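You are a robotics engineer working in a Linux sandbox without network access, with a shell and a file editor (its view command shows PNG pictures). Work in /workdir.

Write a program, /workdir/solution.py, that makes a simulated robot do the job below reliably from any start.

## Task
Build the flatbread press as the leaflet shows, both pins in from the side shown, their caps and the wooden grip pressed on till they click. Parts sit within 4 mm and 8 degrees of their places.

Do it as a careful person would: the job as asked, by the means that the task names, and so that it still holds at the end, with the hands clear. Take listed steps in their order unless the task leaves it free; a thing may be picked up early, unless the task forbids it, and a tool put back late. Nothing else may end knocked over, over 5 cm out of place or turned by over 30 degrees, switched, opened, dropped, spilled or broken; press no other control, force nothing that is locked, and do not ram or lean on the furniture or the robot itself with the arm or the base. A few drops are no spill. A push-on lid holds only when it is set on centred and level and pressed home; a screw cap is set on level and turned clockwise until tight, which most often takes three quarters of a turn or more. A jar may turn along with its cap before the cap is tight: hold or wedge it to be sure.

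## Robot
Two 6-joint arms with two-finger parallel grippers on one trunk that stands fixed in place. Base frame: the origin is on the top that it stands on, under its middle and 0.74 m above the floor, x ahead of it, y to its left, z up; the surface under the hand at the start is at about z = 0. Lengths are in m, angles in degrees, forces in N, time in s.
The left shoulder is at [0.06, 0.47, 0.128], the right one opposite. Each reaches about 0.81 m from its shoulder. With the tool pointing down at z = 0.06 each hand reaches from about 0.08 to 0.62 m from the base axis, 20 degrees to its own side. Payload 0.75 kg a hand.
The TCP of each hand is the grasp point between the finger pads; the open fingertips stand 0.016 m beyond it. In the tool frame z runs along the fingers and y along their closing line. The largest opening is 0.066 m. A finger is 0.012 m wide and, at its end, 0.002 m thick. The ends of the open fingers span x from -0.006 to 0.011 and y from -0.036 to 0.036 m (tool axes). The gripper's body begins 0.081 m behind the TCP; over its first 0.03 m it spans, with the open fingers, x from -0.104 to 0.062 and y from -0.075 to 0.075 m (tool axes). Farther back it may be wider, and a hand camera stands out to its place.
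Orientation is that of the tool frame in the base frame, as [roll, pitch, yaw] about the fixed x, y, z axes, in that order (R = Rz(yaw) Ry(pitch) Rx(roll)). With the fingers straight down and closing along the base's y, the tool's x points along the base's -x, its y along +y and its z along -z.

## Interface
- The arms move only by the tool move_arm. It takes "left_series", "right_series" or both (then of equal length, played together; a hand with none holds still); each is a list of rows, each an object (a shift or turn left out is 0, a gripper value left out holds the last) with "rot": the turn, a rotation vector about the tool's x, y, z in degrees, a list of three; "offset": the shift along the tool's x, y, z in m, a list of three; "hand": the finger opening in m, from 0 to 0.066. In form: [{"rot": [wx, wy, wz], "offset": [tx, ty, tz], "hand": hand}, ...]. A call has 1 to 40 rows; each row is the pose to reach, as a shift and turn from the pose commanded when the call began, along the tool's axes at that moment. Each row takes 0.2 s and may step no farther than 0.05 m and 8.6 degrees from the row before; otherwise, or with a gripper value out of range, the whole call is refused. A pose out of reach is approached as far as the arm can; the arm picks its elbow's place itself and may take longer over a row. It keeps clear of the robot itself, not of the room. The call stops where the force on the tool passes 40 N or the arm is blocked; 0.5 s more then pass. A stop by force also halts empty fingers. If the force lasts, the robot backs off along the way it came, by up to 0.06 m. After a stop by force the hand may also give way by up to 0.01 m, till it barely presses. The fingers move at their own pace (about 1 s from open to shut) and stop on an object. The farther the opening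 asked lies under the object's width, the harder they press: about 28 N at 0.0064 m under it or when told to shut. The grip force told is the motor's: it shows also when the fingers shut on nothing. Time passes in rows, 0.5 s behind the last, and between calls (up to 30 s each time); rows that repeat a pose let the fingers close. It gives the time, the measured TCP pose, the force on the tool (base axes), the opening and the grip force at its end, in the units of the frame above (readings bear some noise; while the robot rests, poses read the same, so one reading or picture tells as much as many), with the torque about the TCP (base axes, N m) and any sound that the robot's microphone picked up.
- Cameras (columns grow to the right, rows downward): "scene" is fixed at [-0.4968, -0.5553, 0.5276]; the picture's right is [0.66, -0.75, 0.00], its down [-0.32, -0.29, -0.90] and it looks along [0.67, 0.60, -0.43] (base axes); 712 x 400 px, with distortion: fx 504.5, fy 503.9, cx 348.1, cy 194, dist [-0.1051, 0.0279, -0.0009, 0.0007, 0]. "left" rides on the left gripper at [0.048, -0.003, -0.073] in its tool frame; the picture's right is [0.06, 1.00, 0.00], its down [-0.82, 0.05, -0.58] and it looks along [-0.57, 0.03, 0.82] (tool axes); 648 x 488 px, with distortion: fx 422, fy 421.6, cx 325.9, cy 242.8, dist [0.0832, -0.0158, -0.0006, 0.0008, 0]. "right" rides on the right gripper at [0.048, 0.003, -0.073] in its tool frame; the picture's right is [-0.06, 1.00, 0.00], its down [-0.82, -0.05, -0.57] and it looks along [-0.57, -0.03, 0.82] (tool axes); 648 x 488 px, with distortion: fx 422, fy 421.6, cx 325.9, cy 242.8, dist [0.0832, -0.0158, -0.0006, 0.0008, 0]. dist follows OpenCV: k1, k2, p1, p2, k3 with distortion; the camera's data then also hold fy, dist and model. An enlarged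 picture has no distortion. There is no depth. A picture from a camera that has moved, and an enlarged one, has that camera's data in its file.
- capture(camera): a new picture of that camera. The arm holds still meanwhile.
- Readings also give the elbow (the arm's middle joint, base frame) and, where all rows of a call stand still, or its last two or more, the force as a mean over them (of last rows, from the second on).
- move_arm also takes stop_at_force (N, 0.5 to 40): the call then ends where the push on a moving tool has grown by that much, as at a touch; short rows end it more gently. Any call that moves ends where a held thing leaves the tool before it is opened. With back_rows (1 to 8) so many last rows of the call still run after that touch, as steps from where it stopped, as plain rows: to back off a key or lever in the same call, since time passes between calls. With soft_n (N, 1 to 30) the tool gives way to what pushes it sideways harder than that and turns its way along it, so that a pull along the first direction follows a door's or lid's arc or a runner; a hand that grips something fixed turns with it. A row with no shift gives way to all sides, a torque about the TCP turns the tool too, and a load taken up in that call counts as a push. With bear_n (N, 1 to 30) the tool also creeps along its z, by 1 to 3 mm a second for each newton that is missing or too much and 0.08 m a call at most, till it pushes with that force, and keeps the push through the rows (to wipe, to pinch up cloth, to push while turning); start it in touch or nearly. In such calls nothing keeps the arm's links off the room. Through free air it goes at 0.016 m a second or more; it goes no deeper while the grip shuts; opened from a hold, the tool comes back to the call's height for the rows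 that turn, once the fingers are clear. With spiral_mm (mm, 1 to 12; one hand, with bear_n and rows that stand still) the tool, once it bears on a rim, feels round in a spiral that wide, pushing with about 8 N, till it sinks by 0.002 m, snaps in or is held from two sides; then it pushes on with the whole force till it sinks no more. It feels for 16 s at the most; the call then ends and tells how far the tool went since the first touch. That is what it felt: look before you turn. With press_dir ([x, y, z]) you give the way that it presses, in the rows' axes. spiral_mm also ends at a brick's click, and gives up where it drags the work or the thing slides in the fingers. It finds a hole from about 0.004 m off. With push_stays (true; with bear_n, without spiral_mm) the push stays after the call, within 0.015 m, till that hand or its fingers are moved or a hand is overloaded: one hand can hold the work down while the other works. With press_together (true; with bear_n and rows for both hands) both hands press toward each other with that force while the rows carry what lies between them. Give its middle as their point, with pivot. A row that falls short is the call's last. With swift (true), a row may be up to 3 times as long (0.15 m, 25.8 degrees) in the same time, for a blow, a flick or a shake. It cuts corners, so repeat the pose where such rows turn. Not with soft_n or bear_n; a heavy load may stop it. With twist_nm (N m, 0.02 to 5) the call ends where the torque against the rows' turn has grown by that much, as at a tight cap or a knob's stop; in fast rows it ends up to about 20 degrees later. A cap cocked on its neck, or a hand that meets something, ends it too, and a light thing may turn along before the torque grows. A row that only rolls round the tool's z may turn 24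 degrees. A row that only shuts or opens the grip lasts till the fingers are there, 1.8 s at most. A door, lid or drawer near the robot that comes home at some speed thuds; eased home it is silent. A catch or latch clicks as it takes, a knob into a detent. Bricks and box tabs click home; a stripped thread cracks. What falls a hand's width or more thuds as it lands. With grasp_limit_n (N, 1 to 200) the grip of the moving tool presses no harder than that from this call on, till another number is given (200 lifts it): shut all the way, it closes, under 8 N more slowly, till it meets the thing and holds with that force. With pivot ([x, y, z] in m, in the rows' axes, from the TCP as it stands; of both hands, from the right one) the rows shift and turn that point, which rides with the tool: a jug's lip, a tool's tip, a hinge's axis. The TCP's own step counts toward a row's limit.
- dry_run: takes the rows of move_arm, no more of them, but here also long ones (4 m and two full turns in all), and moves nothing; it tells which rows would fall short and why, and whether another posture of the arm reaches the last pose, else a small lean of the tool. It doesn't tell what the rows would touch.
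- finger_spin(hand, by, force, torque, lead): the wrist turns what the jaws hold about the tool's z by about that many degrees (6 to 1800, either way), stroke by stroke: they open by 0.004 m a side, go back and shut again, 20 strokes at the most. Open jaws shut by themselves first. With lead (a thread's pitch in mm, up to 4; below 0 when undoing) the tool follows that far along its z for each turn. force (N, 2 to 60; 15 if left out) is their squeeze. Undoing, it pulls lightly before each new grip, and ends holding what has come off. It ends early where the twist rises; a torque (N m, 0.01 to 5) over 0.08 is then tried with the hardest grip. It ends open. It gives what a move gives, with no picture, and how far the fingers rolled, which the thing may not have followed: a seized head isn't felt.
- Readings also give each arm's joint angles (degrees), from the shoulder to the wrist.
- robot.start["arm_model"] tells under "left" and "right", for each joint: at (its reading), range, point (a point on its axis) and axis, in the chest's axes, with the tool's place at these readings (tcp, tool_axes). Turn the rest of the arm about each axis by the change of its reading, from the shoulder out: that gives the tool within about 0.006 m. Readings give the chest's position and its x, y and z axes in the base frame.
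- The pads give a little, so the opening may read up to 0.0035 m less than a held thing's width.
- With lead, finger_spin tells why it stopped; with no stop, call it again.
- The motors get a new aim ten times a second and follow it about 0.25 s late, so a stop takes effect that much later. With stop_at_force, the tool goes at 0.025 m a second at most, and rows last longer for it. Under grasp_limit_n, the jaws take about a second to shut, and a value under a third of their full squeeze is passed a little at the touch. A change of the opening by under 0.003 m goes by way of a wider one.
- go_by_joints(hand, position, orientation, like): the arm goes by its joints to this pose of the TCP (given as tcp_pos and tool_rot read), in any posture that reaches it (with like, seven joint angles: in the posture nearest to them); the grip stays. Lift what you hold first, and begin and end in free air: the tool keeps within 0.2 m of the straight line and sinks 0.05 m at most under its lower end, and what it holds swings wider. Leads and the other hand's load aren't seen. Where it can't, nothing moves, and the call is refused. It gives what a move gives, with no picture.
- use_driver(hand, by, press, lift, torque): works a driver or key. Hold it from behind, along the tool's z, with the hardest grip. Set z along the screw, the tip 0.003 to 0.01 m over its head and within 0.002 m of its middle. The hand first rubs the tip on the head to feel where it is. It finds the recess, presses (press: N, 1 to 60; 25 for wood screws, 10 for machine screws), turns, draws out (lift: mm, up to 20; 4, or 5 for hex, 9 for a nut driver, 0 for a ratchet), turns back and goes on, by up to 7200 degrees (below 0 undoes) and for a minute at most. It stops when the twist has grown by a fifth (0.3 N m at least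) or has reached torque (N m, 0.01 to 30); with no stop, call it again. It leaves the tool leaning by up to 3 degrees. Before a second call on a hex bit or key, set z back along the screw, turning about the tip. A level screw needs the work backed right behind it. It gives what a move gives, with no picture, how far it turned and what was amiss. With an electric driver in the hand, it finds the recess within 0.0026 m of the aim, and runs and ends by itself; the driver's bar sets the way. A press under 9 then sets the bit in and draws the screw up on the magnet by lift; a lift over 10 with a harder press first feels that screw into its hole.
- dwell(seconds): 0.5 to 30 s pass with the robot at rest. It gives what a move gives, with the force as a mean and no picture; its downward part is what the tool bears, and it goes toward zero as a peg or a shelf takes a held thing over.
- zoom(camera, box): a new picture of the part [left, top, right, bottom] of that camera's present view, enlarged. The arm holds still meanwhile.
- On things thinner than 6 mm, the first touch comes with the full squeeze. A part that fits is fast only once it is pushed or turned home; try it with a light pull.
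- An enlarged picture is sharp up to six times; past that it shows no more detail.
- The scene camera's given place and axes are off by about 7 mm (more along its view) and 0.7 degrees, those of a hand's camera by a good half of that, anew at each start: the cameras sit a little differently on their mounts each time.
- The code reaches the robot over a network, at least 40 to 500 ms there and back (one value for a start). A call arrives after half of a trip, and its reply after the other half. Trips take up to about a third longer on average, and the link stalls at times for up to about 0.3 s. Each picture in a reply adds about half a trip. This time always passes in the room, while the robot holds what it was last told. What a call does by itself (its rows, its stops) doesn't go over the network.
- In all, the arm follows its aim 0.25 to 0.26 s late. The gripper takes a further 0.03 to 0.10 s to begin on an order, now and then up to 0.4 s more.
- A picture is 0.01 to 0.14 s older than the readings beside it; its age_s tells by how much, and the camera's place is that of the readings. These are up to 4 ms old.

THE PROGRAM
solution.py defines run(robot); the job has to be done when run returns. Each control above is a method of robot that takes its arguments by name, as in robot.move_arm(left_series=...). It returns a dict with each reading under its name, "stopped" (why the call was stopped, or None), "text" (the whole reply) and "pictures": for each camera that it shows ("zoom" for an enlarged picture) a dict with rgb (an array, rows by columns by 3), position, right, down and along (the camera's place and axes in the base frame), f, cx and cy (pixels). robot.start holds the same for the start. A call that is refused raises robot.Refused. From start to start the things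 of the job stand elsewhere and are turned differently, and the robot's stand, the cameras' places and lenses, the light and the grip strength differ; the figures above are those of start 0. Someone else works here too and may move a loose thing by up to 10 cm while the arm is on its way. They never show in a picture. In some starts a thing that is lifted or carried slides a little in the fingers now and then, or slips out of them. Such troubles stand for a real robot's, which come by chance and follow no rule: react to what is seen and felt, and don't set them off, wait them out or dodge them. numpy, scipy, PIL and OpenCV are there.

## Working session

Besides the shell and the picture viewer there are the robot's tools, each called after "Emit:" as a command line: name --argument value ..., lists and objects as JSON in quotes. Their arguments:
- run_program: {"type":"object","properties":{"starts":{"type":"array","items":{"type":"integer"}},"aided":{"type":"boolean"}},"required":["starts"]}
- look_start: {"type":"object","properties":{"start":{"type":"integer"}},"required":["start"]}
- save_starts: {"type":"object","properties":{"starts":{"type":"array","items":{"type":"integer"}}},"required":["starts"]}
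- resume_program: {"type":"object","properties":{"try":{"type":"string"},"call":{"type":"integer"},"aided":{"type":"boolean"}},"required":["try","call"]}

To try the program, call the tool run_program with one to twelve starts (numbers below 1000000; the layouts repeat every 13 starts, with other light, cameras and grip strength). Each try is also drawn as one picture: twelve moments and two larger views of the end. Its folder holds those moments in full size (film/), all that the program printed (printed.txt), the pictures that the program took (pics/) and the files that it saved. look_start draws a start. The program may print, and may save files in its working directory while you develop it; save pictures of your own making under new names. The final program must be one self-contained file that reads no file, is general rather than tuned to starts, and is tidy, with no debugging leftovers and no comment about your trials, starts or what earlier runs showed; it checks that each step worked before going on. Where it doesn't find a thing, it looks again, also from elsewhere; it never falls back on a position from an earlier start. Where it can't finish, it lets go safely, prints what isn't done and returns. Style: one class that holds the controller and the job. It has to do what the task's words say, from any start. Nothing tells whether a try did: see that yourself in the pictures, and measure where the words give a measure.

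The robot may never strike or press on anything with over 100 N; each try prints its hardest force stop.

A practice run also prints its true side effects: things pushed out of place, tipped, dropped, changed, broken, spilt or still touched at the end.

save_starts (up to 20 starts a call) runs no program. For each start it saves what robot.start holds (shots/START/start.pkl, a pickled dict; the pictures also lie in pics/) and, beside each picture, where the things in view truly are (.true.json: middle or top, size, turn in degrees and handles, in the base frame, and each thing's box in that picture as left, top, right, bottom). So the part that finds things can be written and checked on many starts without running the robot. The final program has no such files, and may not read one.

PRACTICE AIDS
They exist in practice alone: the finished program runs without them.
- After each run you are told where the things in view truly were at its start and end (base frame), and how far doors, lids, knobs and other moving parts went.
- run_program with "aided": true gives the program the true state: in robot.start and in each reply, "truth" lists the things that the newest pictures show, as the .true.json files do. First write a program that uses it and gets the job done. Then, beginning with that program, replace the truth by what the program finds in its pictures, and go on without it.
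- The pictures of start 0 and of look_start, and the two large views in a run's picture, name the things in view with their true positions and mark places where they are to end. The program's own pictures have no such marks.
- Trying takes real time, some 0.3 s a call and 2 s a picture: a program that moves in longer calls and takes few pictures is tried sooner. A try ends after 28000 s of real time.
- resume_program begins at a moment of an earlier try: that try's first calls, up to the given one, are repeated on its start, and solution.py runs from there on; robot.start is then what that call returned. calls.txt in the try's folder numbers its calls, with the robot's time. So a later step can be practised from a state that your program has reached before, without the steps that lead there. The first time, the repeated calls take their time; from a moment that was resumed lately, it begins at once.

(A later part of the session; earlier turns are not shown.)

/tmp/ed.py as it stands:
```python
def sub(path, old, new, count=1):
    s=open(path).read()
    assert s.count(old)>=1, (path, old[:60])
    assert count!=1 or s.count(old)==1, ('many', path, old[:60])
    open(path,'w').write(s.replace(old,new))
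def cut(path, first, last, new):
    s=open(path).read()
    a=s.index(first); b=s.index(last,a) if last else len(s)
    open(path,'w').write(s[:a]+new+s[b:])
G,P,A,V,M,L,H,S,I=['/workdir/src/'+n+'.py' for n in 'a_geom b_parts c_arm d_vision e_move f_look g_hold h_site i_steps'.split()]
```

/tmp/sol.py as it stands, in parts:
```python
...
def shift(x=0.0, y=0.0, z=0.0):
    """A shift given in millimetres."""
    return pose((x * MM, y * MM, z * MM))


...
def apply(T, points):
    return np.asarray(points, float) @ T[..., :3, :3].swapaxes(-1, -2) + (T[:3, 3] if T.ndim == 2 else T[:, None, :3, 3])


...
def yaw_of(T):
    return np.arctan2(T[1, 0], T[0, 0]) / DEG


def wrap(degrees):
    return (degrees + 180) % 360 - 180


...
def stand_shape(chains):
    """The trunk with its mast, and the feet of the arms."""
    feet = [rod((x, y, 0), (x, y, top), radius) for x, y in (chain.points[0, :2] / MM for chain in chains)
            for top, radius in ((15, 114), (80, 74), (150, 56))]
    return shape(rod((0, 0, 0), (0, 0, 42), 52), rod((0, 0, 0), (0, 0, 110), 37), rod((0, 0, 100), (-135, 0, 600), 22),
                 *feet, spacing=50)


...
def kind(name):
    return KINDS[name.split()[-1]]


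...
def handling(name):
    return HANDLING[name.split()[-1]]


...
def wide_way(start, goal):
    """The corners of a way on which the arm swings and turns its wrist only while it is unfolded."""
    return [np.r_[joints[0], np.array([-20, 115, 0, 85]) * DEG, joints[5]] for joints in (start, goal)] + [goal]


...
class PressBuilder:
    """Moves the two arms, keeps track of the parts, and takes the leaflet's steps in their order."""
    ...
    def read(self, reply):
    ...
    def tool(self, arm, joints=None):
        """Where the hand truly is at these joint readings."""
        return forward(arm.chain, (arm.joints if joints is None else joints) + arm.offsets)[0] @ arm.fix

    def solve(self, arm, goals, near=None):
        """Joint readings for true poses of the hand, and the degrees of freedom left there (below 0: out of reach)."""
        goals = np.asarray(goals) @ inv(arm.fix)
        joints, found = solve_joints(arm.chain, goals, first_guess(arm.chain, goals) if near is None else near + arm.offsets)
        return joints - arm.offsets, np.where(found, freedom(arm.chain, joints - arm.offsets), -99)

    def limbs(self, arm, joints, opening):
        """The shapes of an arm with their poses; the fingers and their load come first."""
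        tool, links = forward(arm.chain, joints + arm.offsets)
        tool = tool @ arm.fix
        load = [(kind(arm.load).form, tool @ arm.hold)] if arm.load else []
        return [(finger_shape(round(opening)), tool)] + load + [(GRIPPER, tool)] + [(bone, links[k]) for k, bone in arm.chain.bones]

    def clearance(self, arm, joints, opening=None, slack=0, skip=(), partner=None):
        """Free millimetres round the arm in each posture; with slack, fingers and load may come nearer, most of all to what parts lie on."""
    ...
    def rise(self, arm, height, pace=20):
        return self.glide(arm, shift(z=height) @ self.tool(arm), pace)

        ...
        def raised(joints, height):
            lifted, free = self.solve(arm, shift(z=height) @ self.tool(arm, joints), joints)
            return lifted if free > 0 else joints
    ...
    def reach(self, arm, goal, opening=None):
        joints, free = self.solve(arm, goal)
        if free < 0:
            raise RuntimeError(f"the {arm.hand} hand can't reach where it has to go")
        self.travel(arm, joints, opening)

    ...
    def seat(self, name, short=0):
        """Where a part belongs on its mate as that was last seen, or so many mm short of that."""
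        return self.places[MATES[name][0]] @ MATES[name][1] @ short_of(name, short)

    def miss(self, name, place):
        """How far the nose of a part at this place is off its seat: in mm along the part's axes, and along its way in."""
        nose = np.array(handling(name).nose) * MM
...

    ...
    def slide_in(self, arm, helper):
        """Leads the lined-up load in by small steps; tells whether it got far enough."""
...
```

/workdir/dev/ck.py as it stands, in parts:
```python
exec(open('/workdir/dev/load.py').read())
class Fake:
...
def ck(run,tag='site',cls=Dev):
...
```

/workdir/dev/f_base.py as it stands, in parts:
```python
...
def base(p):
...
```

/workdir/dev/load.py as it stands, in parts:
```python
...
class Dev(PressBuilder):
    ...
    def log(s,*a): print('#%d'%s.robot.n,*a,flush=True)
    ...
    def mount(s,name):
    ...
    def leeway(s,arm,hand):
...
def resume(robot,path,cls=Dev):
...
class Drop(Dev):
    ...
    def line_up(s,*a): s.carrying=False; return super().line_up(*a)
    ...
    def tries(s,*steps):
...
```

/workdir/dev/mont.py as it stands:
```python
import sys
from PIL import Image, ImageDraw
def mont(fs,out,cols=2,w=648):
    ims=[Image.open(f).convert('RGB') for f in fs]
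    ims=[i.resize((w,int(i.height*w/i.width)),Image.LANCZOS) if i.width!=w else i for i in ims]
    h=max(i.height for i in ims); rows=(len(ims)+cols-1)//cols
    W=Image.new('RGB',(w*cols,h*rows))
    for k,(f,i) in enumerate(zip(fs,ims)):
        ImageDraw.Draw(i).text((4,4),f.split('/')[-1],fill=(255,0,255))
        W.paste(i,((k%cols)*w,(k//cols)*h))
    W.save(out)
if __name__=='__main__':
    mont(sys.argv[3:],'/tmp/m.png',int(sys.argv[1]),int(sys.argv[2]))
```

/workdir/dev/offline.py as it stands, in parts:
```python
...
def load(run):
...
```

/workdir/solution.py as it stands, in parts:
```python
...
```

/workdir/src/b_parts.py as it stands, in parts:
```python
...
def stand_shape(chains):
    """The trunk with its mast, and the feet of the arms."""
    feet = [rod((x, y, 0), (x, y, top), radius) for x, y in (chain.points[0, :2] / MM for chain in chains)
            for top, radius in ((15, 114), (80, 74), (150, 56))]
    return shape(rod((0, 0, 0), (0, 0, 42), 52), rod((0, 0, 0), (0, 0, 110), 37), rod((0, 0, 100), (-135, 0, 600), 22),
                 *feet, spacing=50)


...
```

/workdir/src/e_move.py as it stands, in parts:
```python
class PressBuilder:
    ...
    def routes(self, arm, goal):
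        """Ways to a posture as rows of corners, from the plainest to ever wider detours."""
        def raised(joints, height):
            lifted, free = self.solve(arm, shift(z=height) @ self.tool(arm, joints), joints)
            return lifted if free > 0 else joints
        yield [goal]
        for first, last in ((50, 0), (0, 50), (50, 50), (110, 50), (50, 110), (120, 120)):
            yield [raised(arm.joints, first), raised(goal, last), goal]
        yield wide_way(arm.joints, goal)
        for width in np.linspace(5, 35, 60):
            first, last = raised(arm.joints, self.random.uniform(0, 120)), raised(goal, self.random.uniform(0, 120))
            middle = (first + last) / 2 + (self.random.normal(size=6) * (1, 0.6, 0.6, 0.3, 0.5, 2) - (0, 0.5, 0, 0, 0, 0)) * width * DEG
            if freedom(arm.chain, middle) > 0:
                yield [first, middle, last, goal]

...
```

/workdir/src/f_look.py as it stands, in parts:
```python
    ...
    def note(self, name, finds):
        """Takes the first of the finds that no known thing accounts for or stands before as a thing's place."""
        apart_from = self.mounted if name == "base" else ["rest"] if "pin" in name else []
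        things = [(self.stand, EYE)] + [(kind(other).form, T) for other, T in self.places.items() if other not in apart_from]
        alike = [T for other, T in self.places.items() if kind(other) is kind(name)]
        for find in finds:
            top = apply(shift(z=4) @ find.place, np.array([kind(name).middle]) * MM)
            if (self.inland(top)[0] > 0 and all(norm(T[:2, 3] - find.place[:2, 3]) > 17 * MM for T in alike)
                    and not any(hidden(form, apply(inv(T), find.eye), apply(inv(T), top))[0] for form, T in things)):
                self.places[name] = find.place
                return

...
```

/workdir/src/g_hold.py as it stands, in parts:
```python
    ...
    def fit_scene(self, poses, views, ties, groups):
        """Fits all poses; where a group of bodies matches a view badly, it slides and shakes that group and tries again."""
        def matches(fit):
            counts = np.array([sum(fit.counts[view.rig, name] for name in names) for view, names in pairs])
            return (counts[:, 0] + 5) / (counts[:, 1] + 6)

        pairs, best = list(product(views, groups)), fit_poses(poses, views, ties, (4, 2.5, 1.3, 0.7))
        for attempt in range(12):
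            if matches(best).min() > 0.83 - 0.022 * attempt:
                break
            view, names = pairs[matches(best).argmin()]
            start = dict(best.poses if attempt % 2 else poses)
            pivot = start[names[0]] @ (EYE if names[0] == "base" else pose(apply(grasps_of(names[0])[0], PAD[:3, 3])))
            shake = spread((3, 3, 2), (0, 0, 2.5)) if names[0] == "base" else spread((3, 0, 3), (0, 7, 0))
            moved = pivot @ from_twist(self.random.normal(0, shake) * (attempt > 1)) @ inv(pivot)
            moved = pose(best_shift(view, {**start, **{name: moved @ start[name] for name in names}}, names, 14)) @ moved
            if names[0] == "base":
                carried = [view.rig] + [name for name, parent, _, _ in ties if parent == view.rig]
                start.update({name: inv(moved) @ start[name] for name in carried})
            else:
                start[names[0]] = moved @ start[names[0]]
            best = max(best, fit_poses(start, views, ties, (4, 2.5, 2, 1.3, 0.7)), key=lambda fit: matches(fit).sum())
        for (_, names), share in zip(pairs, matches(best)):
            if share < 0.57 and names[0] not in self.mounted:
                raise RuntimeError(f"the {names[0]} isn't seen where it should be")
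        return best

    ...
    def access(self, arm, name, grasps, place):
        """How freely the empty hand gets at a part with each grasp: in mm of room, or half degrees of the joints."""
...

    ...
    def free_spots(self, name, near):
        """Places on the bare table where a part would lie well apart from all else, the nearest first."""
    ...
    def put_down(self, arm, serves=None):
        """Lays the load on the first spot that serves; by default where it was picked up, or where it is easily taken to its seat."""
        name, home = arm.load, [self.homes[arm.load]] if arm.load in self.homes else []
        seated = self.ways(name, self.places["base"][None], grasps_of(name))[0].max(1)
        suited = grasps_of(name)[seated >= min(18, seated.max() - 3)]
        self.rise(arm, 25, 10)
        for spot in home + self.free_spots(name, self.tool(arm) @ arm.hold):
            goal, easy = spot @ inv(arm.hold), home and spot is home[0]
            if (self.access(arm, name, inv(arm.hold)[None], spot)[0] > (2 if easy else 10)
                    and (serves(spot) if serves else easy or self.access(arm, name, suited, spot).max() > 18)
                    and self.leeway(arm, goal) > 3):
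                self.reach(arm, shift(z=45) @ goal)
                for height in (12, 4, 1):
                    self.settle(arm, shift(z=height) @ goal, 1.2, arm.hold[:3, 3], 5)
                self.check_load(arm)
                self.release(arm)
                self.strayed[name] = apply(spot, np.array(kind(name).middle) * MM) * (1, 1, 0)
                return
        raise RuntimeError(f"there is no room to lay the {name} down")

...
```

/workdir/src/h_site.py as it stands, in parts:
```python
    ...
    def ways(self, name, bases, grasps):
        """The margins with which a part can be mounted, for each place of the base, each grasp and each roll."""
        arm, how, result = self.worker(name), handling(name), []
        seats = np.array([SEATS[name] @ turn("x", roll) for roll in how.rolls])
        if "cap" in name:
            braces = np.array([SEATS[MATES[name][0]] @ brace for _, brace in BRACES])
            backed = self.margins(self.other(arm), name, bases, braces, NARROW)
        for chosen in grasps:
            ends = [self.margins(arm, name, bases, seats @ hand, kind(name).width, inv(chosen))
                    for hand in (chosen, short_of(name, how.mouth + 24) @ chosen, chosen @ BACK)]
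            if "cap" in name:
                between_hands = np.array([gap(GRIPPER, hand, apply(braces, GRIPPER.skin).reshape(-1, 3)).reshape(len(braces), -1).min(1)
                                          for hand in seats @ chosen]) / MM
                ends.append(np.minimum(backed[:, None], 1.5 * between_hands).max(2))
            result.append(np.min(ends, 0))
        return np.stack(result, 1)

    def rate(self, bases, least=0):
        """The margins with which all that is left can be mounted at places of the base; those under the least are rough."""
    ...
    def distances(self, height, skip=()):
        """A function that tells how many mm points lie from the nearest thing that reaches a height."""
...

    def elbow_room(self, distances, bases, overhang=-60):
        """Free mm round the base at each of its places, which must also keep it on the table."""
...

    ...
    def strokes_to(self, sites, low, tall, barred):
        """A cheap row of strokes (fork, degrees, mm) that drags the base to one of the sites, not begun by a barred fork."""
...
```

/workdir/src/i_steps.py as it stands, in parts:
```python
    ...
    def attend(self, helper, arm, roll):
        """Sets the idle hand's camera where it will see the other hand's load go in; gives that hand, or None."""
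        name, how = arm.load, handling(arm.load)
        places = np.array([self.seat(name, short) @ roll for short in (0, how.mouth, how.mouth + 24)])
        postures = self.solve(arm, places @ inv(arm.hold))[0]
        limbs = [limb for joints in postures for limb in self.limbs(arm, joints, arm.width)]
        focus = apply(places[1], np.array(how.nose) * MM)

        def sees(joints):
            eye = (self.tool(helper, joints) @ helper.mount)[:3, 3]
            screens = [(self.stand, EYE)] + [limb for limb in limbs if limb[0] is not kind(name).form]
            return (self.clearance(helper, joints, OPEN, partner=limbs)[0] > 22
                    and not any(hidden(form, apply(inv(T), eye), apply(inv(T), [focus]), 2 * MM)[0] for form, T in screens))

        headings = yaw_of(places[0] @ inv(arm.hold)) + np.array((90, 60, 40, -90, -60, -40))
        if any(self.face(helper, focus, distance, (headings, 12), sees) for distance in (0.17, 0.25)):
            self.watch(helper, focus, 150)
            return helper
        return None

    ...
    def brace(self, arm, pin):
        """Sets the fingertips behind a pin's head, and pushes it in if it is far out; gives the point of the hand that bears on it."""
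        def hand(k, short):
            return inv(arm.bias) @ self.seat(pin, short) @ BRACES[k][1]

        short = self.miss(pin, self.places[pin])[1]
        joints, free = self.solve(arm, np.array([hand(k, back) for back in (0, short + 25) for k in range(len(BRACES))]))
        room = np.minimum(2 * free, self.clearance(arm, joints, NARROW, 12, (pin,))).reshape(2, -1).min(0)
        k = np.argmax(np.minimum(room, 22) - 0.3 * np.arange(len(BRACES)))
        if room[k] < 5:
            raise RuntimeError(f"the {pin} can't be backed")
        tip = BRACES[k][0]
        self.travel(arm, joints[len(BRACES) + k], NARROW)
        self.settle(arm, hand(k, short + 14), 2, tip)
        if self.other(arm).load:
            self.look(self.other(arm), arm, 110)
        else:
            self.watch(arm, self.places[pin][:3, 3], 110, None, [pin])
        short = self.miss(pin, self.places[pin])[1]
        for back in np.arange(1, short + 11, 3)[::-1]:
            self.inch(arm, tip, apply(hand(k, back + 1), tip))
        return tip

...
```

View /tmp/m.png

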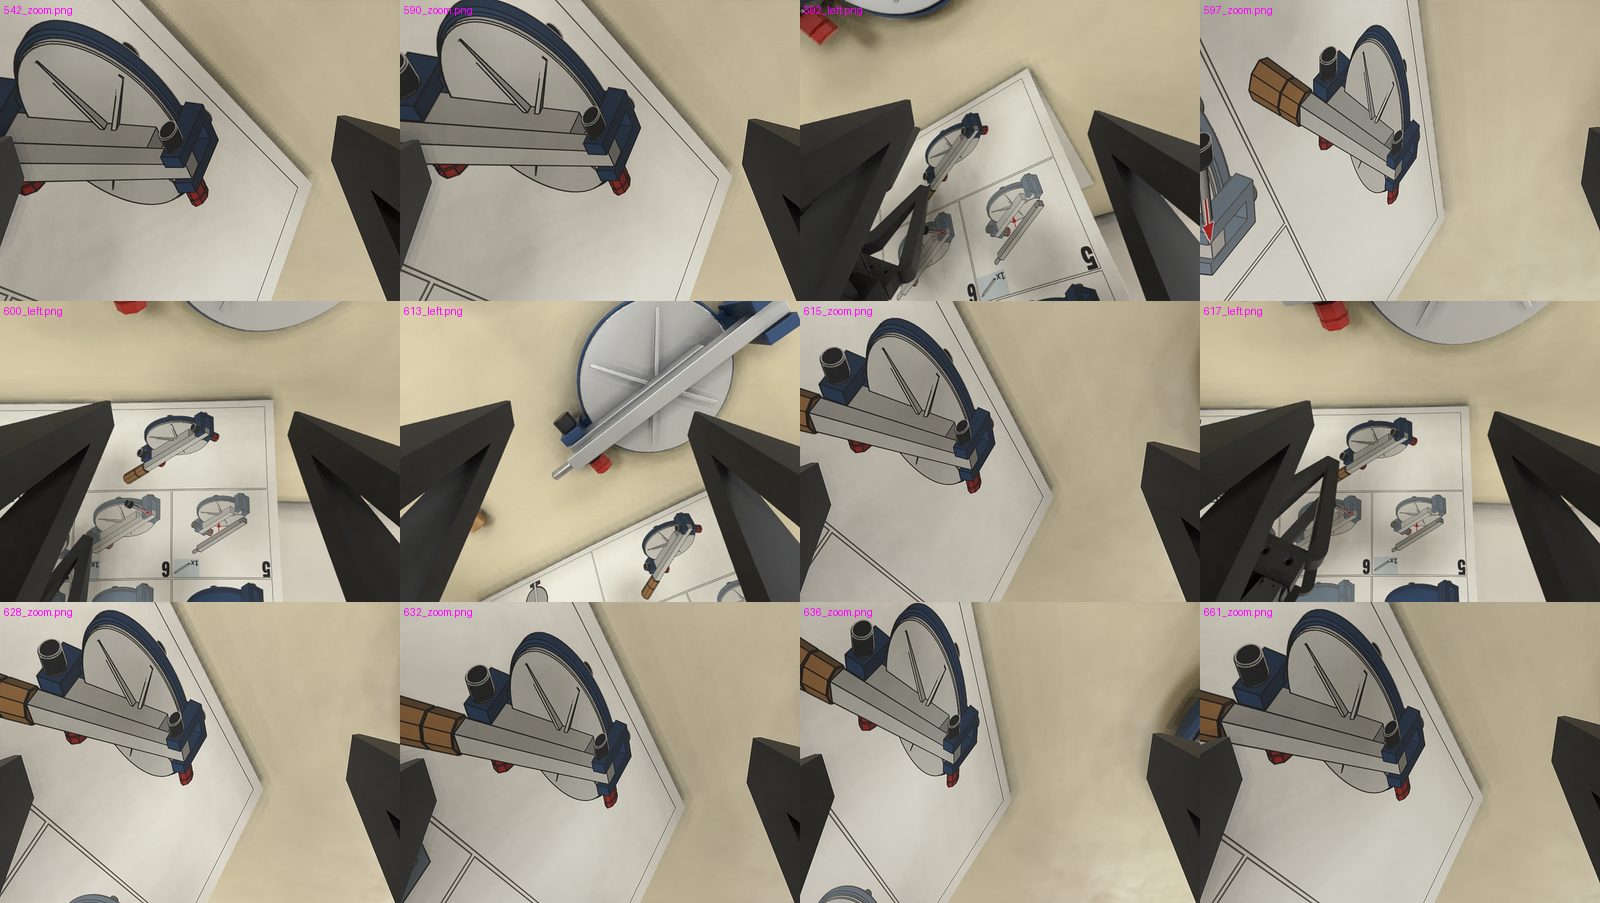

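```bash
cd /workdir && cat > /tmp/lf.py <<'E'
exec(open('/workdir/dev/ck.py').read())
import collections
rows=collections.defaultdict(list)
for f in sorted(glob.glob('/workdir/runs/0[345]*/ck_survey.pkl')):
    run=f.split('/')[-2]; n=int(run.split('start')[1])
    d=pickle.load(open(f,'rb'))[2]; T=d['places']['leaflet']
    mid=apply(T,(0.08,0,0))
    rows[n%13].append('%s (%.0f %.0f %.0f)'%(run[:3],mid[0]/MM,mid[1]/MM,wrap(yaw_of(T)-90)))
for k in sorted(rows): print(k,' '.join(rows[k]))
E
python3 /tmp/lf.py; grep -h -o "leaflet middle[^;]*" -r runs/044_truth.txt | head; cat runs/044_truth.txt | head -3
```

```text
0 032 (490 7 -92) 036 (490 7 -92) 045 (490 7 -92)
1 032 (-160 107 92) 041 (-160 107 92) 045 (-160 94 94)
2 032 (-160 -120 90) 041 (-160 -97 88) 045 (-160 -117 88) 048 (-160 -97 88) 049 (-160 -97 88)
3 041 (500 -3 -92) 045 (500 -3 -92) 053 (500 -3 -92)
4 032 (429 -81 -98) 041 (429 -81 -98) 045 (429 -81 -98) 048 (429 -81 -98) 051 (429 -81 -98) 053 (429 -81 -98)
5 032 (420 -67 -88) 041 (420 -67 -88) 045 (420 -67 -88) 049 (420 -67 -88)
6 032 (-180 153 88) 041 (-180 150 90) 045 (-180 150 90)
7 032 (470 -84 -86) 041 (470 -84 -86) 048 (460 -84 -86) 051 (460 -84 -86)
8 032 (-170 -103 92) 041 (-170 -80 90) 048 (-170 -80 90) 049 (-170 -83 92) 051 (-170 -80 90)
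9 032 (500 13 -88) 041 (500 13 -88)
10 032 (-190 82 96) 041 (-190 74 94)
11 032 (-200 130 90) 041 (-200 127 92) 048 (-200 127 92) 049 (-200 130 90) 051 (-200 127 92)
12 036 (-190 40 90) 041 (-190 40 90) 045 (-190 40 90) 048 (-190 40 90)
52: base [0.246,0.051,0.033] 168; plate [0.243,0.036,0.033] 169; lever [0.243,0.036,0.054] 168; pin [0.265,0.146,0.053] -102; pin [0.225,-0.043,0.033] 78; grip [0.216,-0.092,0.054] 168; cap [0.257,-0.049,0.033] 78; cap [0.297,0.14,0.053] -102
53: base [0.238,0.03,0.033] -27; plate [0.244,0.044,0.033] -27; lever [0.245,0.044,0.054] -27; pin [0.282,0.116,0.033] 63; pin [0.195,-0.057,0.053] 63; grip [0.305,0.161,0.054] -27; cap [0.166,-0.042,0.053] 63; cap [0.253,0.131,0.033] -117
54: base [0.227,-0.016,0.033] 37; plate [0.218,-0.003,0.033] 38; lever [0.218,-0.005,0.054] 37; pin [0.17,0.063,0.033] 127; pin [0.286,-0.093,0.053] 127; grip [0.139,0.1,0.054] 37; cap [0.144,0.043,0.033] 127; cap [0.26,-0.112,0.053] 127
```

```bash
cd /workdir && cat > /tmp/b82.py <<'E'
exec(open('/workdir/dev/ck.py').read())
np.set_printoptions(linewidth=220,suppress=True,precision=1)
b=ck('053_start82','brace_791'); left,arm=b.arms; pin='high pin'; name='high cap'
print('hold',fmt(left.hold),'bias',fmt(left.bias),fmt(arm.bias))
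print(b.ways(name,b.places['base'][None],[inv(left.hold)])[0,0])
print('cap',fmt(inv(b.seat(name))@b.tool(left)@left.hold),'pin',fmt(inv(b.seat(pin))@b.places[pin]))
for k in (16,20):
  for back in (0,14,28):
    H=inv(arm.bias)@b.seat(pin,back)@BRACES[k][1]; j=b.solve(arm,H)[0]
    print(k,back,[[round(gap(f2,T2,apply(T1,f1.skin)).min()/MM) for f2,T2 in b.limbs(left,left.joints,19)] for f1,T1 in b.limbs(arm,j,NARROW)], b.clearance(arm,j,NARROW,12,(pin,)))
E
python3 /tmp/b82.py
```

```text
hold [2.4 0.1 9.5 | 179.7 -7.9 179.9] bias [0.0 -0.0 -0.0 | -0.0 0.0 0.0] [-0.3 -0.8 1.6 | -0.5 0.3 -0.2]
[10.1 10.1  7.6 13.9  7.3]
cap [-6.7 1.1 0.5 | -1.1 1.0 -0.3] pin [-2.7 0.8 -0.9 | 0.0 -0.6 0.0]
16 0 [[40, 40, 25, 40, 40], [40, 40, -1, 40, 40], [40, 40, 40, 40, 40], [40, 40, 40, 40, 40]] [-1.2]
16 14 [[40, 40, 27, 40, 40], [40, 40, 0, 40, 40], [40, 40, 40, 40, 40], [40, 40, 40, 40, 40]] [0.4]
16 28 [[40, 40, 28, 40, 40], [40, 40, 6, 40, 40], [40, 40, 40, 40, 40], [40, 40, 40, 40, 40]] [6.1]
20 0 [[40, 40, 22, 40, 40], [40, 40, 6, 40, 40], [40, 40, 40, 40, 40], [40, 40, 40, 40, 40]] [6.]
20 14 [[40, 40, 23, 40, 40], [40, 40, 15, 40, 40], [40, 40, 40, 40, 40], [40, 40, 40, 40, 40]] [12.7]
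20 28 [[40, 40, 25, 40, 40], [40, 40, 22, 40, 40], [40, 40, 40, 40, 40], [40, 40, 40, 40, 40]] [14.2]
```

```bash
cd /workdir && nproc && python3 - <<'E'
exec(open('/tmp/ed.py').read())
sub(H,'''        for (_, names), share in zip(pairs, matches(best)):
            if share < 0.57 and names[0] not in self.mounted:
''','''        for (view, names), share in zip(pairs, matches(best)):
            glinting = view is not views[0] and names[0] != "base"    # from afar, steel may take on the table's colour
            if share < (0.35 if glinting else 0.57) and names[0] not in self.mounted:
''')
sub(H,'''        self.rise(arm, 25, 10)
        for spot in home + self.free_spots(name, self.tool(arm) @ arm.hold):
            goal, easy = spot @ inv(arm.hold), home and spot is home[0]
            if (self.access(arm, name, inv(arm.hold)[None], spot)[0] > (2 if easy else 10)
                    and (serves(spot) if serves else easy or self.access(arm, name, suited, spot).max() > 18)
                    and self.leeway(arm, goal) > 3):
''','''
        def handy(spot):
            margins = self.access(arm, name, suited, spot)
            return margins.max() > 18 and self.leeway(arm, spot @ suited[margins.argmax()]) > 14

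        self.rise(arm, 25, 10)
        for spot in home + self.free_spots(name, self.tool(arm) @ arm.hold):
            goal, easy = spot @ inv(arm.hold), home and spot is home[0]
            if (self.access(arm, name, inv(arm.hold)[None], spot)[0] > (2 if easy else 10)
                    and (serves(spot) if serves else easy or handy(spot)) and self.leeway(arm, goal) > 3):
''')
sub(S,'''            backed = self.margins(self.other(arm), name, bases, braces, NARROW)
''','''            backed = np.minimum(*[self.margins(self.other(arm), name, bases, shift(y=-back) @ braces, NARROW) for back in (0, 22)])
''')
sub(S,'''1.5 * between_hands).max(2))''','''2 * between_hands - 10).max(2))''')
sub(I,'''for back in (0, short + 25) for k''','''for back in (0, short + 20) for k''')
sub(I,'''        if room[k] < 5:
''','''        if room[k] < 5 - self.mishaps:
''')
sub(I,'''np.array((90, 60, 40, -90, -60, -40))
''','''np.array((90, 60, 40, -90, -60, -40)) + 15 * ((self.mishaps + 1) % 3 - 1)
''')
sub(P,'''    """The trunk with its mast, and the feet of the arms."""''','''    """The trunk with its mast and head, and the feet of the arms."""''')
sub(P,'''                 *feet, spacing=50)''','''                 rod((-125, 0, 570), (-160, 0, 760), 80), *feet, spacing=50)''')
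sub(M,'''        yield wide_way(arm.joints, goal)
''','''        for height, outward in product((50, 110), (25, 45)):
            first, last = raised(arm.joints, height), raised(goal, height)
            yield [first, first - np.eye(6)[0] * outward * DEG, last - np.eye(6)[0] * outward * DEG, last, goal]
        yield wide_way(arm.joints, goal)
''')
sub(L,'''        things = [(self.stand, EYE)] + [(kind(other).form, T) for other, T in self.places.items() if other not in apart_from]
''','''        things = [(self.stand, EYE, 0)] + [(kind(other).form, T, 25 if other == "leaflet" else 3)
                                           for other, T in self.places.items() if other not in apart_from]
''')
sub(L,'''apply(inv(T), top))[0] for form, T in things)):''','''apply(inv(T), top), margin * MM)[0]
                                for form, T, margin in things)):''')
E
cat > /tmp/sites.py <<'E'
import sys,glob
srcdir=sys.argv[1]
exec(open('/workdir/dev/ck.py').read().replace("exec(open('/workdir/dev/load.py').read())","exec(open('/workdir/dev/load.py').read().replace('/workdir/src','%s'))"%srcdir))
from multiprocessing import Pool
runs={}
for f in sorted(glob.glob('/workdir/runs/0[45]*/ck_survey.pkl')):
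    run=f.split('/')[-2]; runs[int(run.split('start')[1])%13]=run
def job(k):
    b=ck(runs[k],'survey',PressBuilder); b.stand=stand_shape([a.chain for a in b.arms]); t=time.process_time()
    low,tall=(b.distances(h,('base',)) for h in (0.012,0.11)); base=b.places['base'][None]
    r=min(b.rate(base)[0],b.elbow_room(low,base,0)[0])
    sites,m=b.sites(low); st=b.strokes_to(sites,low,tall,[])
    return '%d %s now %.0f [%.0f %.0f %.0f] least %d n %d strokes %d cpu %.0f  '%(k,runs[k],r,*base[0,:2,3]/MM,yaw_of(base[0]),m,len(sites),len(st),time.process_time()-t)+' '.join('(%.0f %.0f %.0f)'%(*s[:2,3]/MM,yaw_of(s)) for s in sites[:5])
with Pool(4) as p:
    for l in p.imap(job,sorted(runs)): print(l,flush=True)
E
export OMP_NUM_THREADS=1 OPENBLAS_NUM_THREADS=1; time python3 /tmp/sites.py /workdir/old/src_052;  time python3 /tmp/sites.py /workdir/src
```

```text
2
0 045_start65 now 10 [226 34 -132] least 22 n 15 strokes 4 cpu 15  (240 40 -100) (220 40 -90) (240 40 -90) (220 20 -90) (240 20 -90)
1 045_start66 now 23 [237 35 65] least 22 n 8 strokes 1 cpu 6  (240 40 70) (240 20 70) (240 40 80) (260 40 70) (240 20 80)
2 049_start41 now -23 [201 -9 176] least 22 n 11 strokes 8 cpu 19  (240 -20 120) (200 -20 90) (260 -20 130) (200 -20 80) (220 -20 90)
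3 053_start81 now 22 [193 -25 -6] least 22 n 9 strokes 6 cpu 29  (200 -60 -20) (240 0 -50) (240 20 -50) (200 0 -100) (220 0 -90)
4 053_start82 now -99 [184 72 79] least 22 n 8 strokes 16 cpu 21  (200 80 -80) (200 60 -80) (220 80 -70) (220 80 -80) (220 60 -80)
5 049_start44 now -99 [171 74 -180] least 22 n 3 strokes 16 cpu 28  (200 40 -90) (200 20 -90) (200 0 -100)
6 045_start71 now 16 [227 92 -118] least 22 n 9 strokes 4 cpu 33  (240 60 -130) (220 60 140) (220 80 120) (240 60 140) (240 80 120)
7 051_start46 now -99 [169 79 105] least 22 n 3 strokes 17 cpu 15  (200 80 -80) (220 80 -80) (220 80 -70)
8 051_start47 now -13 [200 -8 -160] least 22 n 9 strokes 8 cpu 39  (240 60 -130) (240 20 140) (220 40 140) (200 0 90) (240 20 130)
9 041_start48 now -99 [228 100 56] least 22 n 10 strokes 11 cpu 23  (240 80 -50) (220 80 -60) (240 80 -60) (220 80 -70) (240 60 -50)
10 041_start49 now -9 [195 -36 -175] least 22 n 15 strokes 8 cpu 28  (200 -20 90) (240 -20 120) (200 -20 80) (220 -20 90) (260 -20 120)
11 051_start50 now 10 [194 36 90] least 22 n 8 strokes 2 cpu 16  (200 60 90) (200 60 100) (220 60 90) (220 40 100) (200 60 110)
12 048_start51 now 2 [144 -5 86] least 22 n 9 strokes 7 cpu 19  (200 20 90) (200 20 80) (200 40 90) (200 40 100) (200 60 90)
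0 045_start65 now 3 [226 34 -132] least 22 n 11 strokes 4 cpu 26  (220 40 -90) (240 40 -90) (240 20 -90) (260 40 -100) (240 60 -90)
1 045_start66 now 19 [237 35 65] least 22 n 8 strokes 1 cpu 9  (240 40 70) (240 40 80) (240 20 80) (240 40 90) (220 40 80)
2 049_start41 now -23 [201 -9 176] least 22 n 11 strokes 8 cpu 26  (240 -20 120) (200 -20 90) (260 -20 130) (200 -20 80) (220 -20 90)
3 053_start81 now 22 [193 -25 -6] least 22 n 9 strokes 7 cpu 45  (200 -60 -20) (200 20 -90) (260 -20 -70) (260 0 -70) (240 0 -90)
4 053_start82 now -99 [184 72 79] least 22 n 2 strokes 16 cpu 26  (220 80 -80) (220 40 -90)
5 049_start44 now -99 [171 74 -180] least 15 n 8 strokes 13 cpu 60  (200 80 -80) (200 60 -80) (200 40 -90) (200 40 -80) (200 20 -90)
6 045_start71 now 10 [227 92 -118] least 22 n 8 strokes 13 cpu 33  (220 60 140) (220 80 120) (240 60 140) (240 80 120) (220 100 110)
7 051_start46 now -99 [169 79 105] least 15 n 8 strokes 16 cpu 39  (200 80 -80) (200 80 -70) (200 100 -70) (220 80 -80) (220 100 -80)
8 051_start47 now -13 [200 -8 -160] least 22 n 8 strokes 8 cpu 43  (240 20 140) (220 40 140) (200 0 90) (240 20 130) (220 0 100)
9 041_start48 now -99 [228 100 56] least 22 n 10 strokes 11 cpu 36  (260 60 -50) (220 80 -80) (240 80 -80) (260 60 -60) (260 40 -50)
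10 041_start49 now -9 [195 -36 -175] least 22 n 15 strokes 8 cpu 31  (200 -20 90) (240 -20 120) (200 -20 80) (220 -20 90) (260 -20 120)
11 051_start50 now 10 [194 36 90] least 22 n 8 strokes 2 cpu 19  (200 60 90) (200 60 100) (220 60 90) (220 40 100) (200 60 110)
12 048_start51 now 2 [144 -5 86] least 22 n 9 strokes 7 cpu 24  (200 20 90) (200 20 80) (200 40 90) (200 40 100) (200 60 90)
real	2m36.519s
user	4m37.095s
sys	0m16.836s

real	3m35.450s
user	6m33.624s
sys	0m25.334s
```

```bash
cd /workdir && python3 - <<'E'
exec(open('/tmp/ed.py').read())
sub(S,'''            backed = np.minimum(*[self.margins(self.other(arm), name, bases, shift(y=-back) @ braces, NARROW) for back in (0, 22)])
''','''            backed = self.margins(self.other(arm), name, bases, braces, NARROW)
''')
E
export OMP_NUM_THREADS=1 OPENBLAS_NUM_THREADS=1; sed -i 's/Pool(4)/Pool(2)/' /tmp/sites.py; time python3 /tmp/sites.py /workdir/src
```

```text
0 045_start65 now 10 [226 34 -132] least 22 n 15 strokes 4 cpu 16  (240 40 -100) (220 40 -90) (240 40 -90) (220 20 -90) (240 20 -90)
1 045_start66 now 23 [237 35 65] least 22 n 8 strokes 1 cpu 7  (240 40 70) (240 20 70) (240 40 80) (260 40 70) (240 20 80)
2 049_start41 now -23 [201 -9 176] least 22 n 11 strokes 8 cpu 21  (240 -20 120) (200 -20 90) (260 -20 130) (200 -20 80) (220 -20 90)
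3 053_start81 now 22 [193 -25 -6] least 22 n 9 strokes 6 cpu 30  (200 -60 -20) (240 0 -50) (240 20 -50) (200 0 -100) (220 0 -90)
4 053_start82 now -99 [184 72 79] least 22 n 8 strokes 16 cpu 21  (200 80 -80) (200 60 -80) (220 80 -70) (220 80 -80) (220 60 -80)
5 049_start44 now -99 [171 74 -180] least 22 n 3 strokes 16 cpu 26  (200 40 -90) (200 20 -90) (200 0 -100)
6 045_start71 now 16 [227 92 -118] least 22 n 9 strokes 4 cpu 30  (240 60 -130) (220 60 140) (220 80 120) (240 60 140) (240 80 120)
7 051_start46 now -99 [169 79 105] least 22 n 3 strokes 17 cpu 12  (200 80 -80) (220 80 -80) (220 80 -70)
8 051_start47 now -13 [200 -8 -160] least 22 n 9 strokes 8 cpu 39  (240 60 -130) (240 20 140) (220 40 140) (200 0 90) (240 20 130)
9 041_start48 now -99 [228 100 56] least 22 n 10 strokes 11 cpu 22  (240 80 -50) (220 80 -60) (240 80 -60) (220 80 -70) (240 60 -50)
10 041_start49 now -9 [195 -36 -175] least 22 n 15 strokes 8 cpu 27  (200 -20 90) (240 -20 120) (200 -20 80) (220 -20 90) (260 -20 120)
11 051_start50 now 10 [194 36 90] least 22 n 8 strokes 2 cpu 17  (200 60 90) (200 60 100) (220 60 90) (220 40 100) (200 60 110)
12 048_start51 now 2 [144 -5 86] least 22 n 9 strokes 7 cpu 20  (200 20 90) (200 20 80) (200 40 90) (200 40 100) (200 60 90)
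real	2m35.468s
user	4m30.801s
sys	0m17.286s
```

```bash
cd /workdir && cat > /tmp/ab.py <<'E'
exec(open('/workdir/dev/load.py').read())
class L(Dev):
    depth=1
    def look(s,*a):
        e,short=PressBuilder.look(s,*a); s.trail.append('(%.1f %.1f %.1f)'%tuple(e)); return e,short
    def fit_scene(s,*a): return PressBuilder.fit_scene(s,*a)
    def back_out(s,arm): PressBuilder.back_out(s,arm)
    def nudge(s,arm,short,point):
        how=handling(arm.load)
        if s.sliding and s.miss(arm.load,s.tool(arm)@arm.hold)[1]>how.mouth-s.depth: point=how.nose
        return super().nudge(arm,short,point)
    def insert(s,arm,helper,roll):
        name=arm.load; how=handling(name); how.stop,how.enough=44,47; s.sliding=False
        s.reach(arm,s.seat(name,how.mouth+24)@roll@inv(arm.hold))
        for k in range(N):
            s.depth=(1,5)[k%2]; s.trail=[]
            if s.line_up(arm,helper,roll):
                s.trail=s.trail[-1:]; s.sliding=True; r=s.slide_in(arm,helper); s.sliding=False
                s.log('depth',s.depth,r,*s.trail)
            s.back_out(arm)
        raise RuntimeError('end of test')
def run(robot):
    b=resume(robot,CK,L); b.stand=stand_shape([a.chain for a in b.arms]); b.trail=[]
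    b.tries(lambda: b.mount(NAME))
E
(cat /tmp/ab.py; echo "CK,NAME,N='053_start82/ck_low_pin_192.pkl','low pin',20") > solution.py; ls runs/045_start65/*.pkl runs/041_start51/*.pkl
```

```text
runs/041_start51/ck_grip_577.pkl
runs/041_start51/ck_high_cap_524.pkl
runs/041_start51/ck_high_pin_371.pkl
runs/041_start51/ck_lever_291.pkl
runs/041_start51/ck_low_cap_228.pkl
runs/041_start51/ck_low_pin_155.pkl
runs/041_start51/ck_plate_76.pkl
runs/041_start51/ck_site.pkl
runs/041_start51/ck_survey.pkl
runs/045_start65/ck_letgo_266.pkl
runs/045_start65/ck_letgo_312.pkl
runs/045_start65/ck_low_cap_239.pkl
runs/045_start65/ck_low_pin_136.pkl
runs/045_start65/ck_plate_71.pkl
runs/045_start65/ck_site.pkl
runs/045_start65/ck_survey.pkl
```

Emit:
resume_program --try "053_start82" --call 192

```text
start 82: the program ran to its end; ended at 757 s after 458 calls; force stops 0; side effects: pr pin1 is still touched; picture: runs/054_start82/film.png
truly, at the start (base frame, m): press base middle [0.178, 0.072, 0.033], turned -12.0 degrees; press plate middle [0.244, 0.347, 0.013], turned -9.0 degrees; press lever middle [0.094, -0.119, 0.008], turned -99.0 degrees; hinge pin middle [0.058, -0.276, 0.016], turned 0.0 degrees; hinge pin middle [0.122, -0.276, 0.016], turned 0.0 degrees; wooden grip middle [0.252, -0.253, 0.012], turned -82.0 degrees; pin cap middle [0.015, 0.218, 0.01], turned -23.0 degrees; pin cap middle [0.049, 0.307, 0.01], turned -19.0 degrees; leaflet middle [0.433, -0.088, 0.133], turned -98.0 degrees
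truly, at the end (base frame, m): press base middle [0.196, 0.066, 0.033], turned -167.0 degrees; press plate middle [0.199, 0.05, 0.033], turned -166.0 degrees; press lever middle [0.094, -0.119, 0.008], turned -99.0 degrees; hinge pin middle [0.058, -0.276, 0.016], turned 0.0 degrees; hinge pin middle [0.157, -0.043, 0.035], turned -75.0 degrees; wooden grip middle [0.252, -0.253, 0.012], turned -82.0 degrees; pin cap middle [0.015, 0.218, 0.01], turned -23.0 degrees; pin cap middle [0.049, 0.307, 0.01], turned -19.0 degrees; leaflet middle [0.433, -0.088, 0.133], turned -98.0 degrees
#192 == mount low pin t=0 cpu=1
 lw 24#198 grasp low pin [127.6 -303.8 17.1 | 0.0 -0.2 91.3] [-1.3 0.0 9.8 | 180.0 10.0 180.0] margin 22
#211 take right low pin True 18.5 m=0.83 [0.5 -0.0 9.4 | 179.2 -9.3 -179.7]
#241 depth 1 True (-57.1 0.2 -0.5) (-52.0 -1.4 -0.1) (-44.8 0.6 0.5)
#267 depth 5 False (-57.2 -0.2 -0.3) (-51.7 -0.2 -0.4) (-51.1 0.4 -1.0) (-51.3 0.6 -0.9) (-50.9 0.6 -0.8)
#286 depth 1 True (-58.1 0.0 -0.2) (-51.7 -0.5 -0.8) (-44.8 0.7 0.5)
#306 depth 5 True (-57.6 0.1 -0.3) (-51.3 -0.4 0.6) (-45.0 0.3 0.4)
#326 depth 1 True (-57.3 0.2 -0.3) (-51.7 -0.6 -0.4) (-43.4 0.7 0.6)
#346 depth 5 True (-57.6 -0.5 -0.6) (-50.2 -0.1 0.5) (-43.4 0.7 0.6)
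#371 depth 1 True (-57.7 0.1 -0.4) (-50.9 -0.3 0.7) (-51.3 0.6 0.2) (-47.3 0.6 0.1) (-43.9 0.6 -0.3)
#393 depth 5 True (-58.1 0.2 -0.4) (-51.9 -1.0 -1.2) (-44.1 0.0 -0.0)
#416 depth 1 True (-57.4 0.5 -0.4) (-52.1 0.2 -0.5) (-45.0 0.2 0.2) (-43.4 0.3 0.4)
#440 depth 5 True (-57.1 0.0 0.0) (-51.7 0.1 0.2) (-45.6 -0.5 0.6) (-45.5 -0.5 0.5)
#460 depth 1 True (-57.4 -0.1 0.1) (-52.1 -0.3 -0.7) (-44.9 -0.5 -0.1)
#483 depth 5 True (-57.0 -0.1 0.0) (-50.8 -0.6 -0.6) (-44.2 0.1 -0.3)
#503 depth 1 True (-57.0 0.3 -0.4) (-51.3 -0.4 -0.3) (-43.8 0.2 0.1)
#523 depth 5 True (-57.8 0.4 -0.1) (-51.6 -0.3 -0.1) (-43.6 0.3 0.3)
#543 depth 1 True (-57.4 0.2 -0.2) (-51.4 -0.8 0.6) (-43.3 -0.2 0.2)
#566 depth 5 True (-56.7 0.3 -0.6) (-51.6 0.2 -0.5) (-45.1 -0.1 -0.3) (-43.6 -0.1 -0.1)
#586 depth 1 True (-57.1 -0.1 -0.4) (-51.7 -0.4 -0.2) (-43.3 -0.1 0.2)
#606 depth 5 True (-57.8 0.0 -0.3) (-51.6 -0.4 -0.3) (-44.3 0.4 0.2)
#626 depth 1 True (-57.3 0.5 -0.0) (-51.7 -0.6 0.3) (-43.9 -0.4 0.0)
#646 depth 5 True (-57.9 0.3 -0.2) (-52.0 -0.1 -0.1) (-44.3 0.5 0.4)
Trouble: end of test.
```

```bash
cd /workdir/runs/052_start73/pics && ls | grep png | sort -n | awk -F_ '$1>560' | tr '\n' ' '; python3 ../../../dev/mont.py 6 300 $(ls | grep png | sort -n | awk -F_ '$1>575' | head -30)
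```

```text
568_right.png 569_zoom.png 598_zoom.png 600_zoom.png 602_zoom.png 607_zoom.png 614_zoom.png 627_zoom.png 633_right.png 634_zoom.png 636_right.png 637_zoom.png 642_zoom.png 643_zoom.png 649_zoom.png 650_zoom.png 652_zoom.png 653_zoom.png 665_right.png 666_zoom.png 677_zoom.png 678_zoom.png 687_zoom.png 696_zoom.png 722_zoom.png 730_zoom.png 744_zoom.png 755_left.png 756_zoom.png 761_zoom.png 762_zoom.png 764_zoom.png 765_zoom.png 768_zoom.png 769_zoom.png 772_zoom.png 773_zoom.png 775_zoom.png 776_zoom.png 781_zoom.png 782_zoom.png 787_zoom.png 788_zoom.png 792_zoom.png 794_zoom.png 796_zoom.png 
```

View /tmp/m.png

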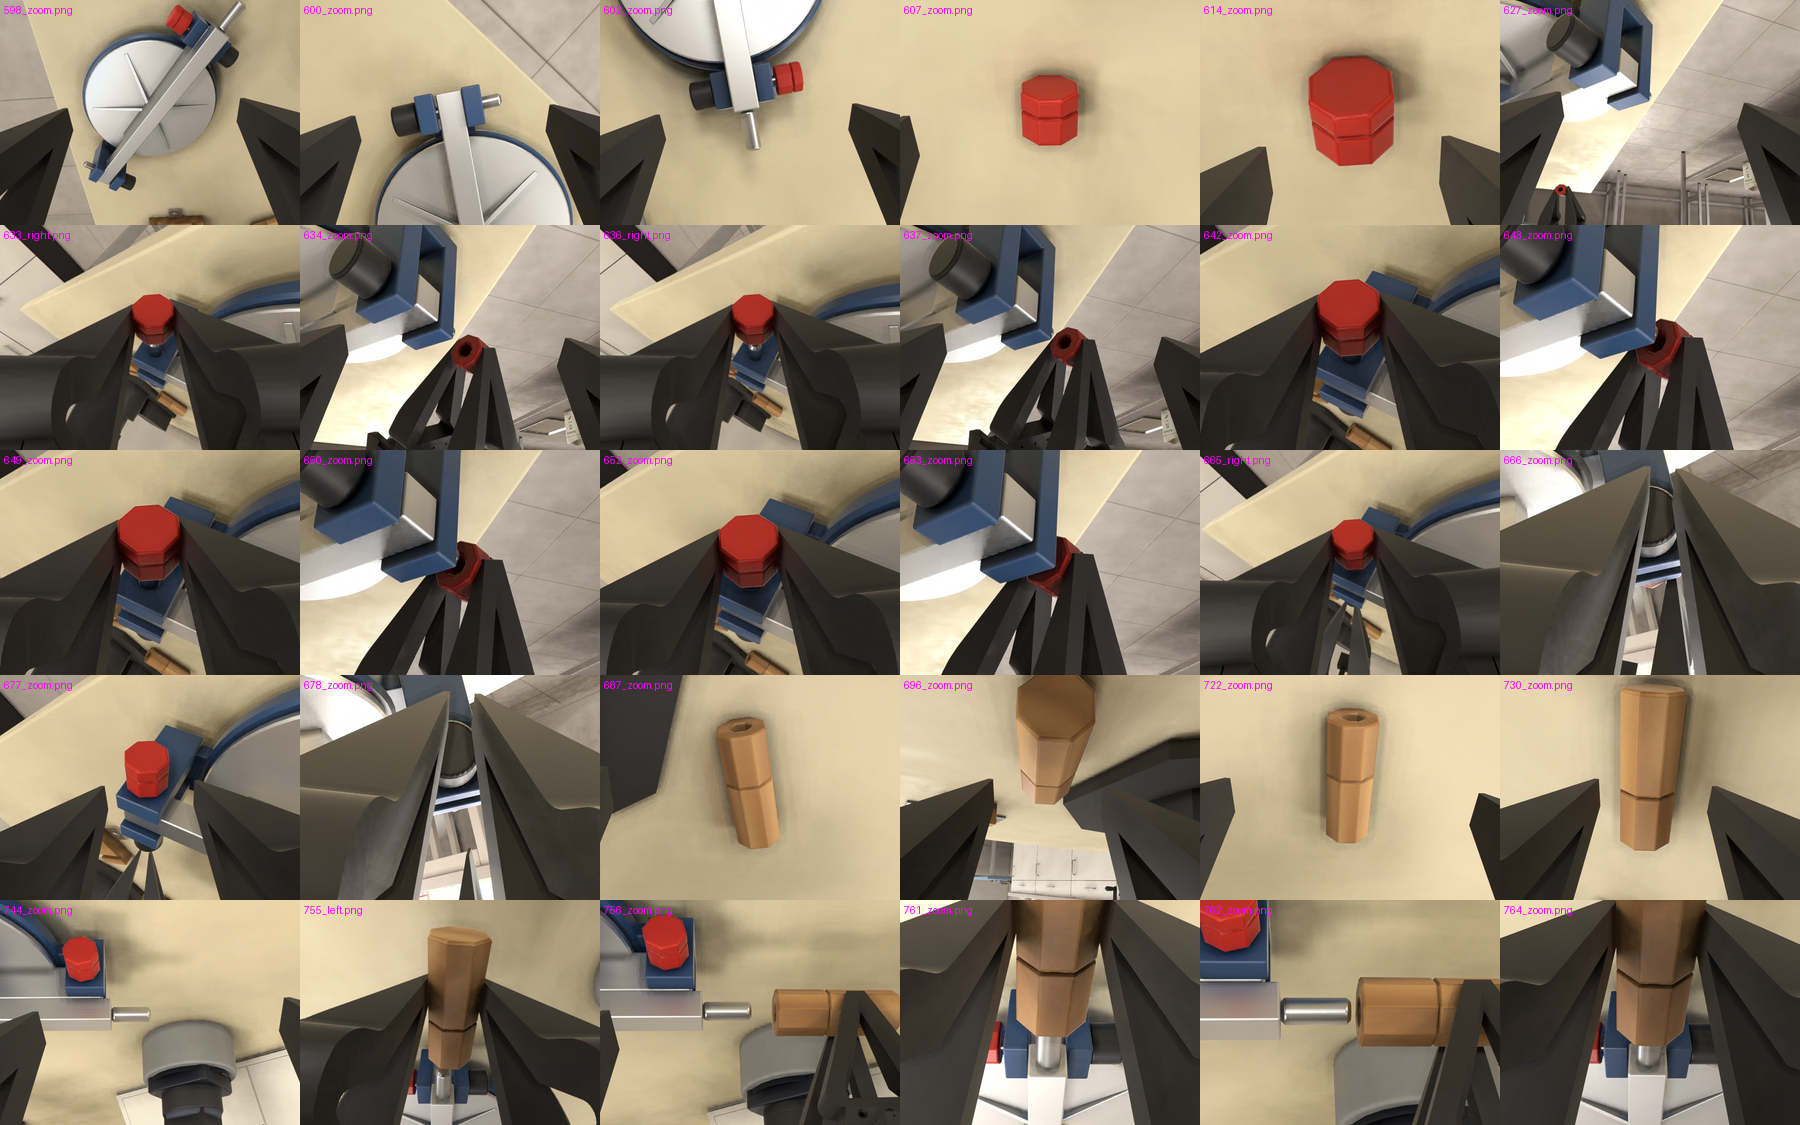

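```bash
cd /workdir/runs/052_start73/pics && python3 ../../../dev/mont.py 4 450 $(ls | grep png | sort -n | awk -F_ '$1<575' | tail -12)
```

```text
(no output)
```

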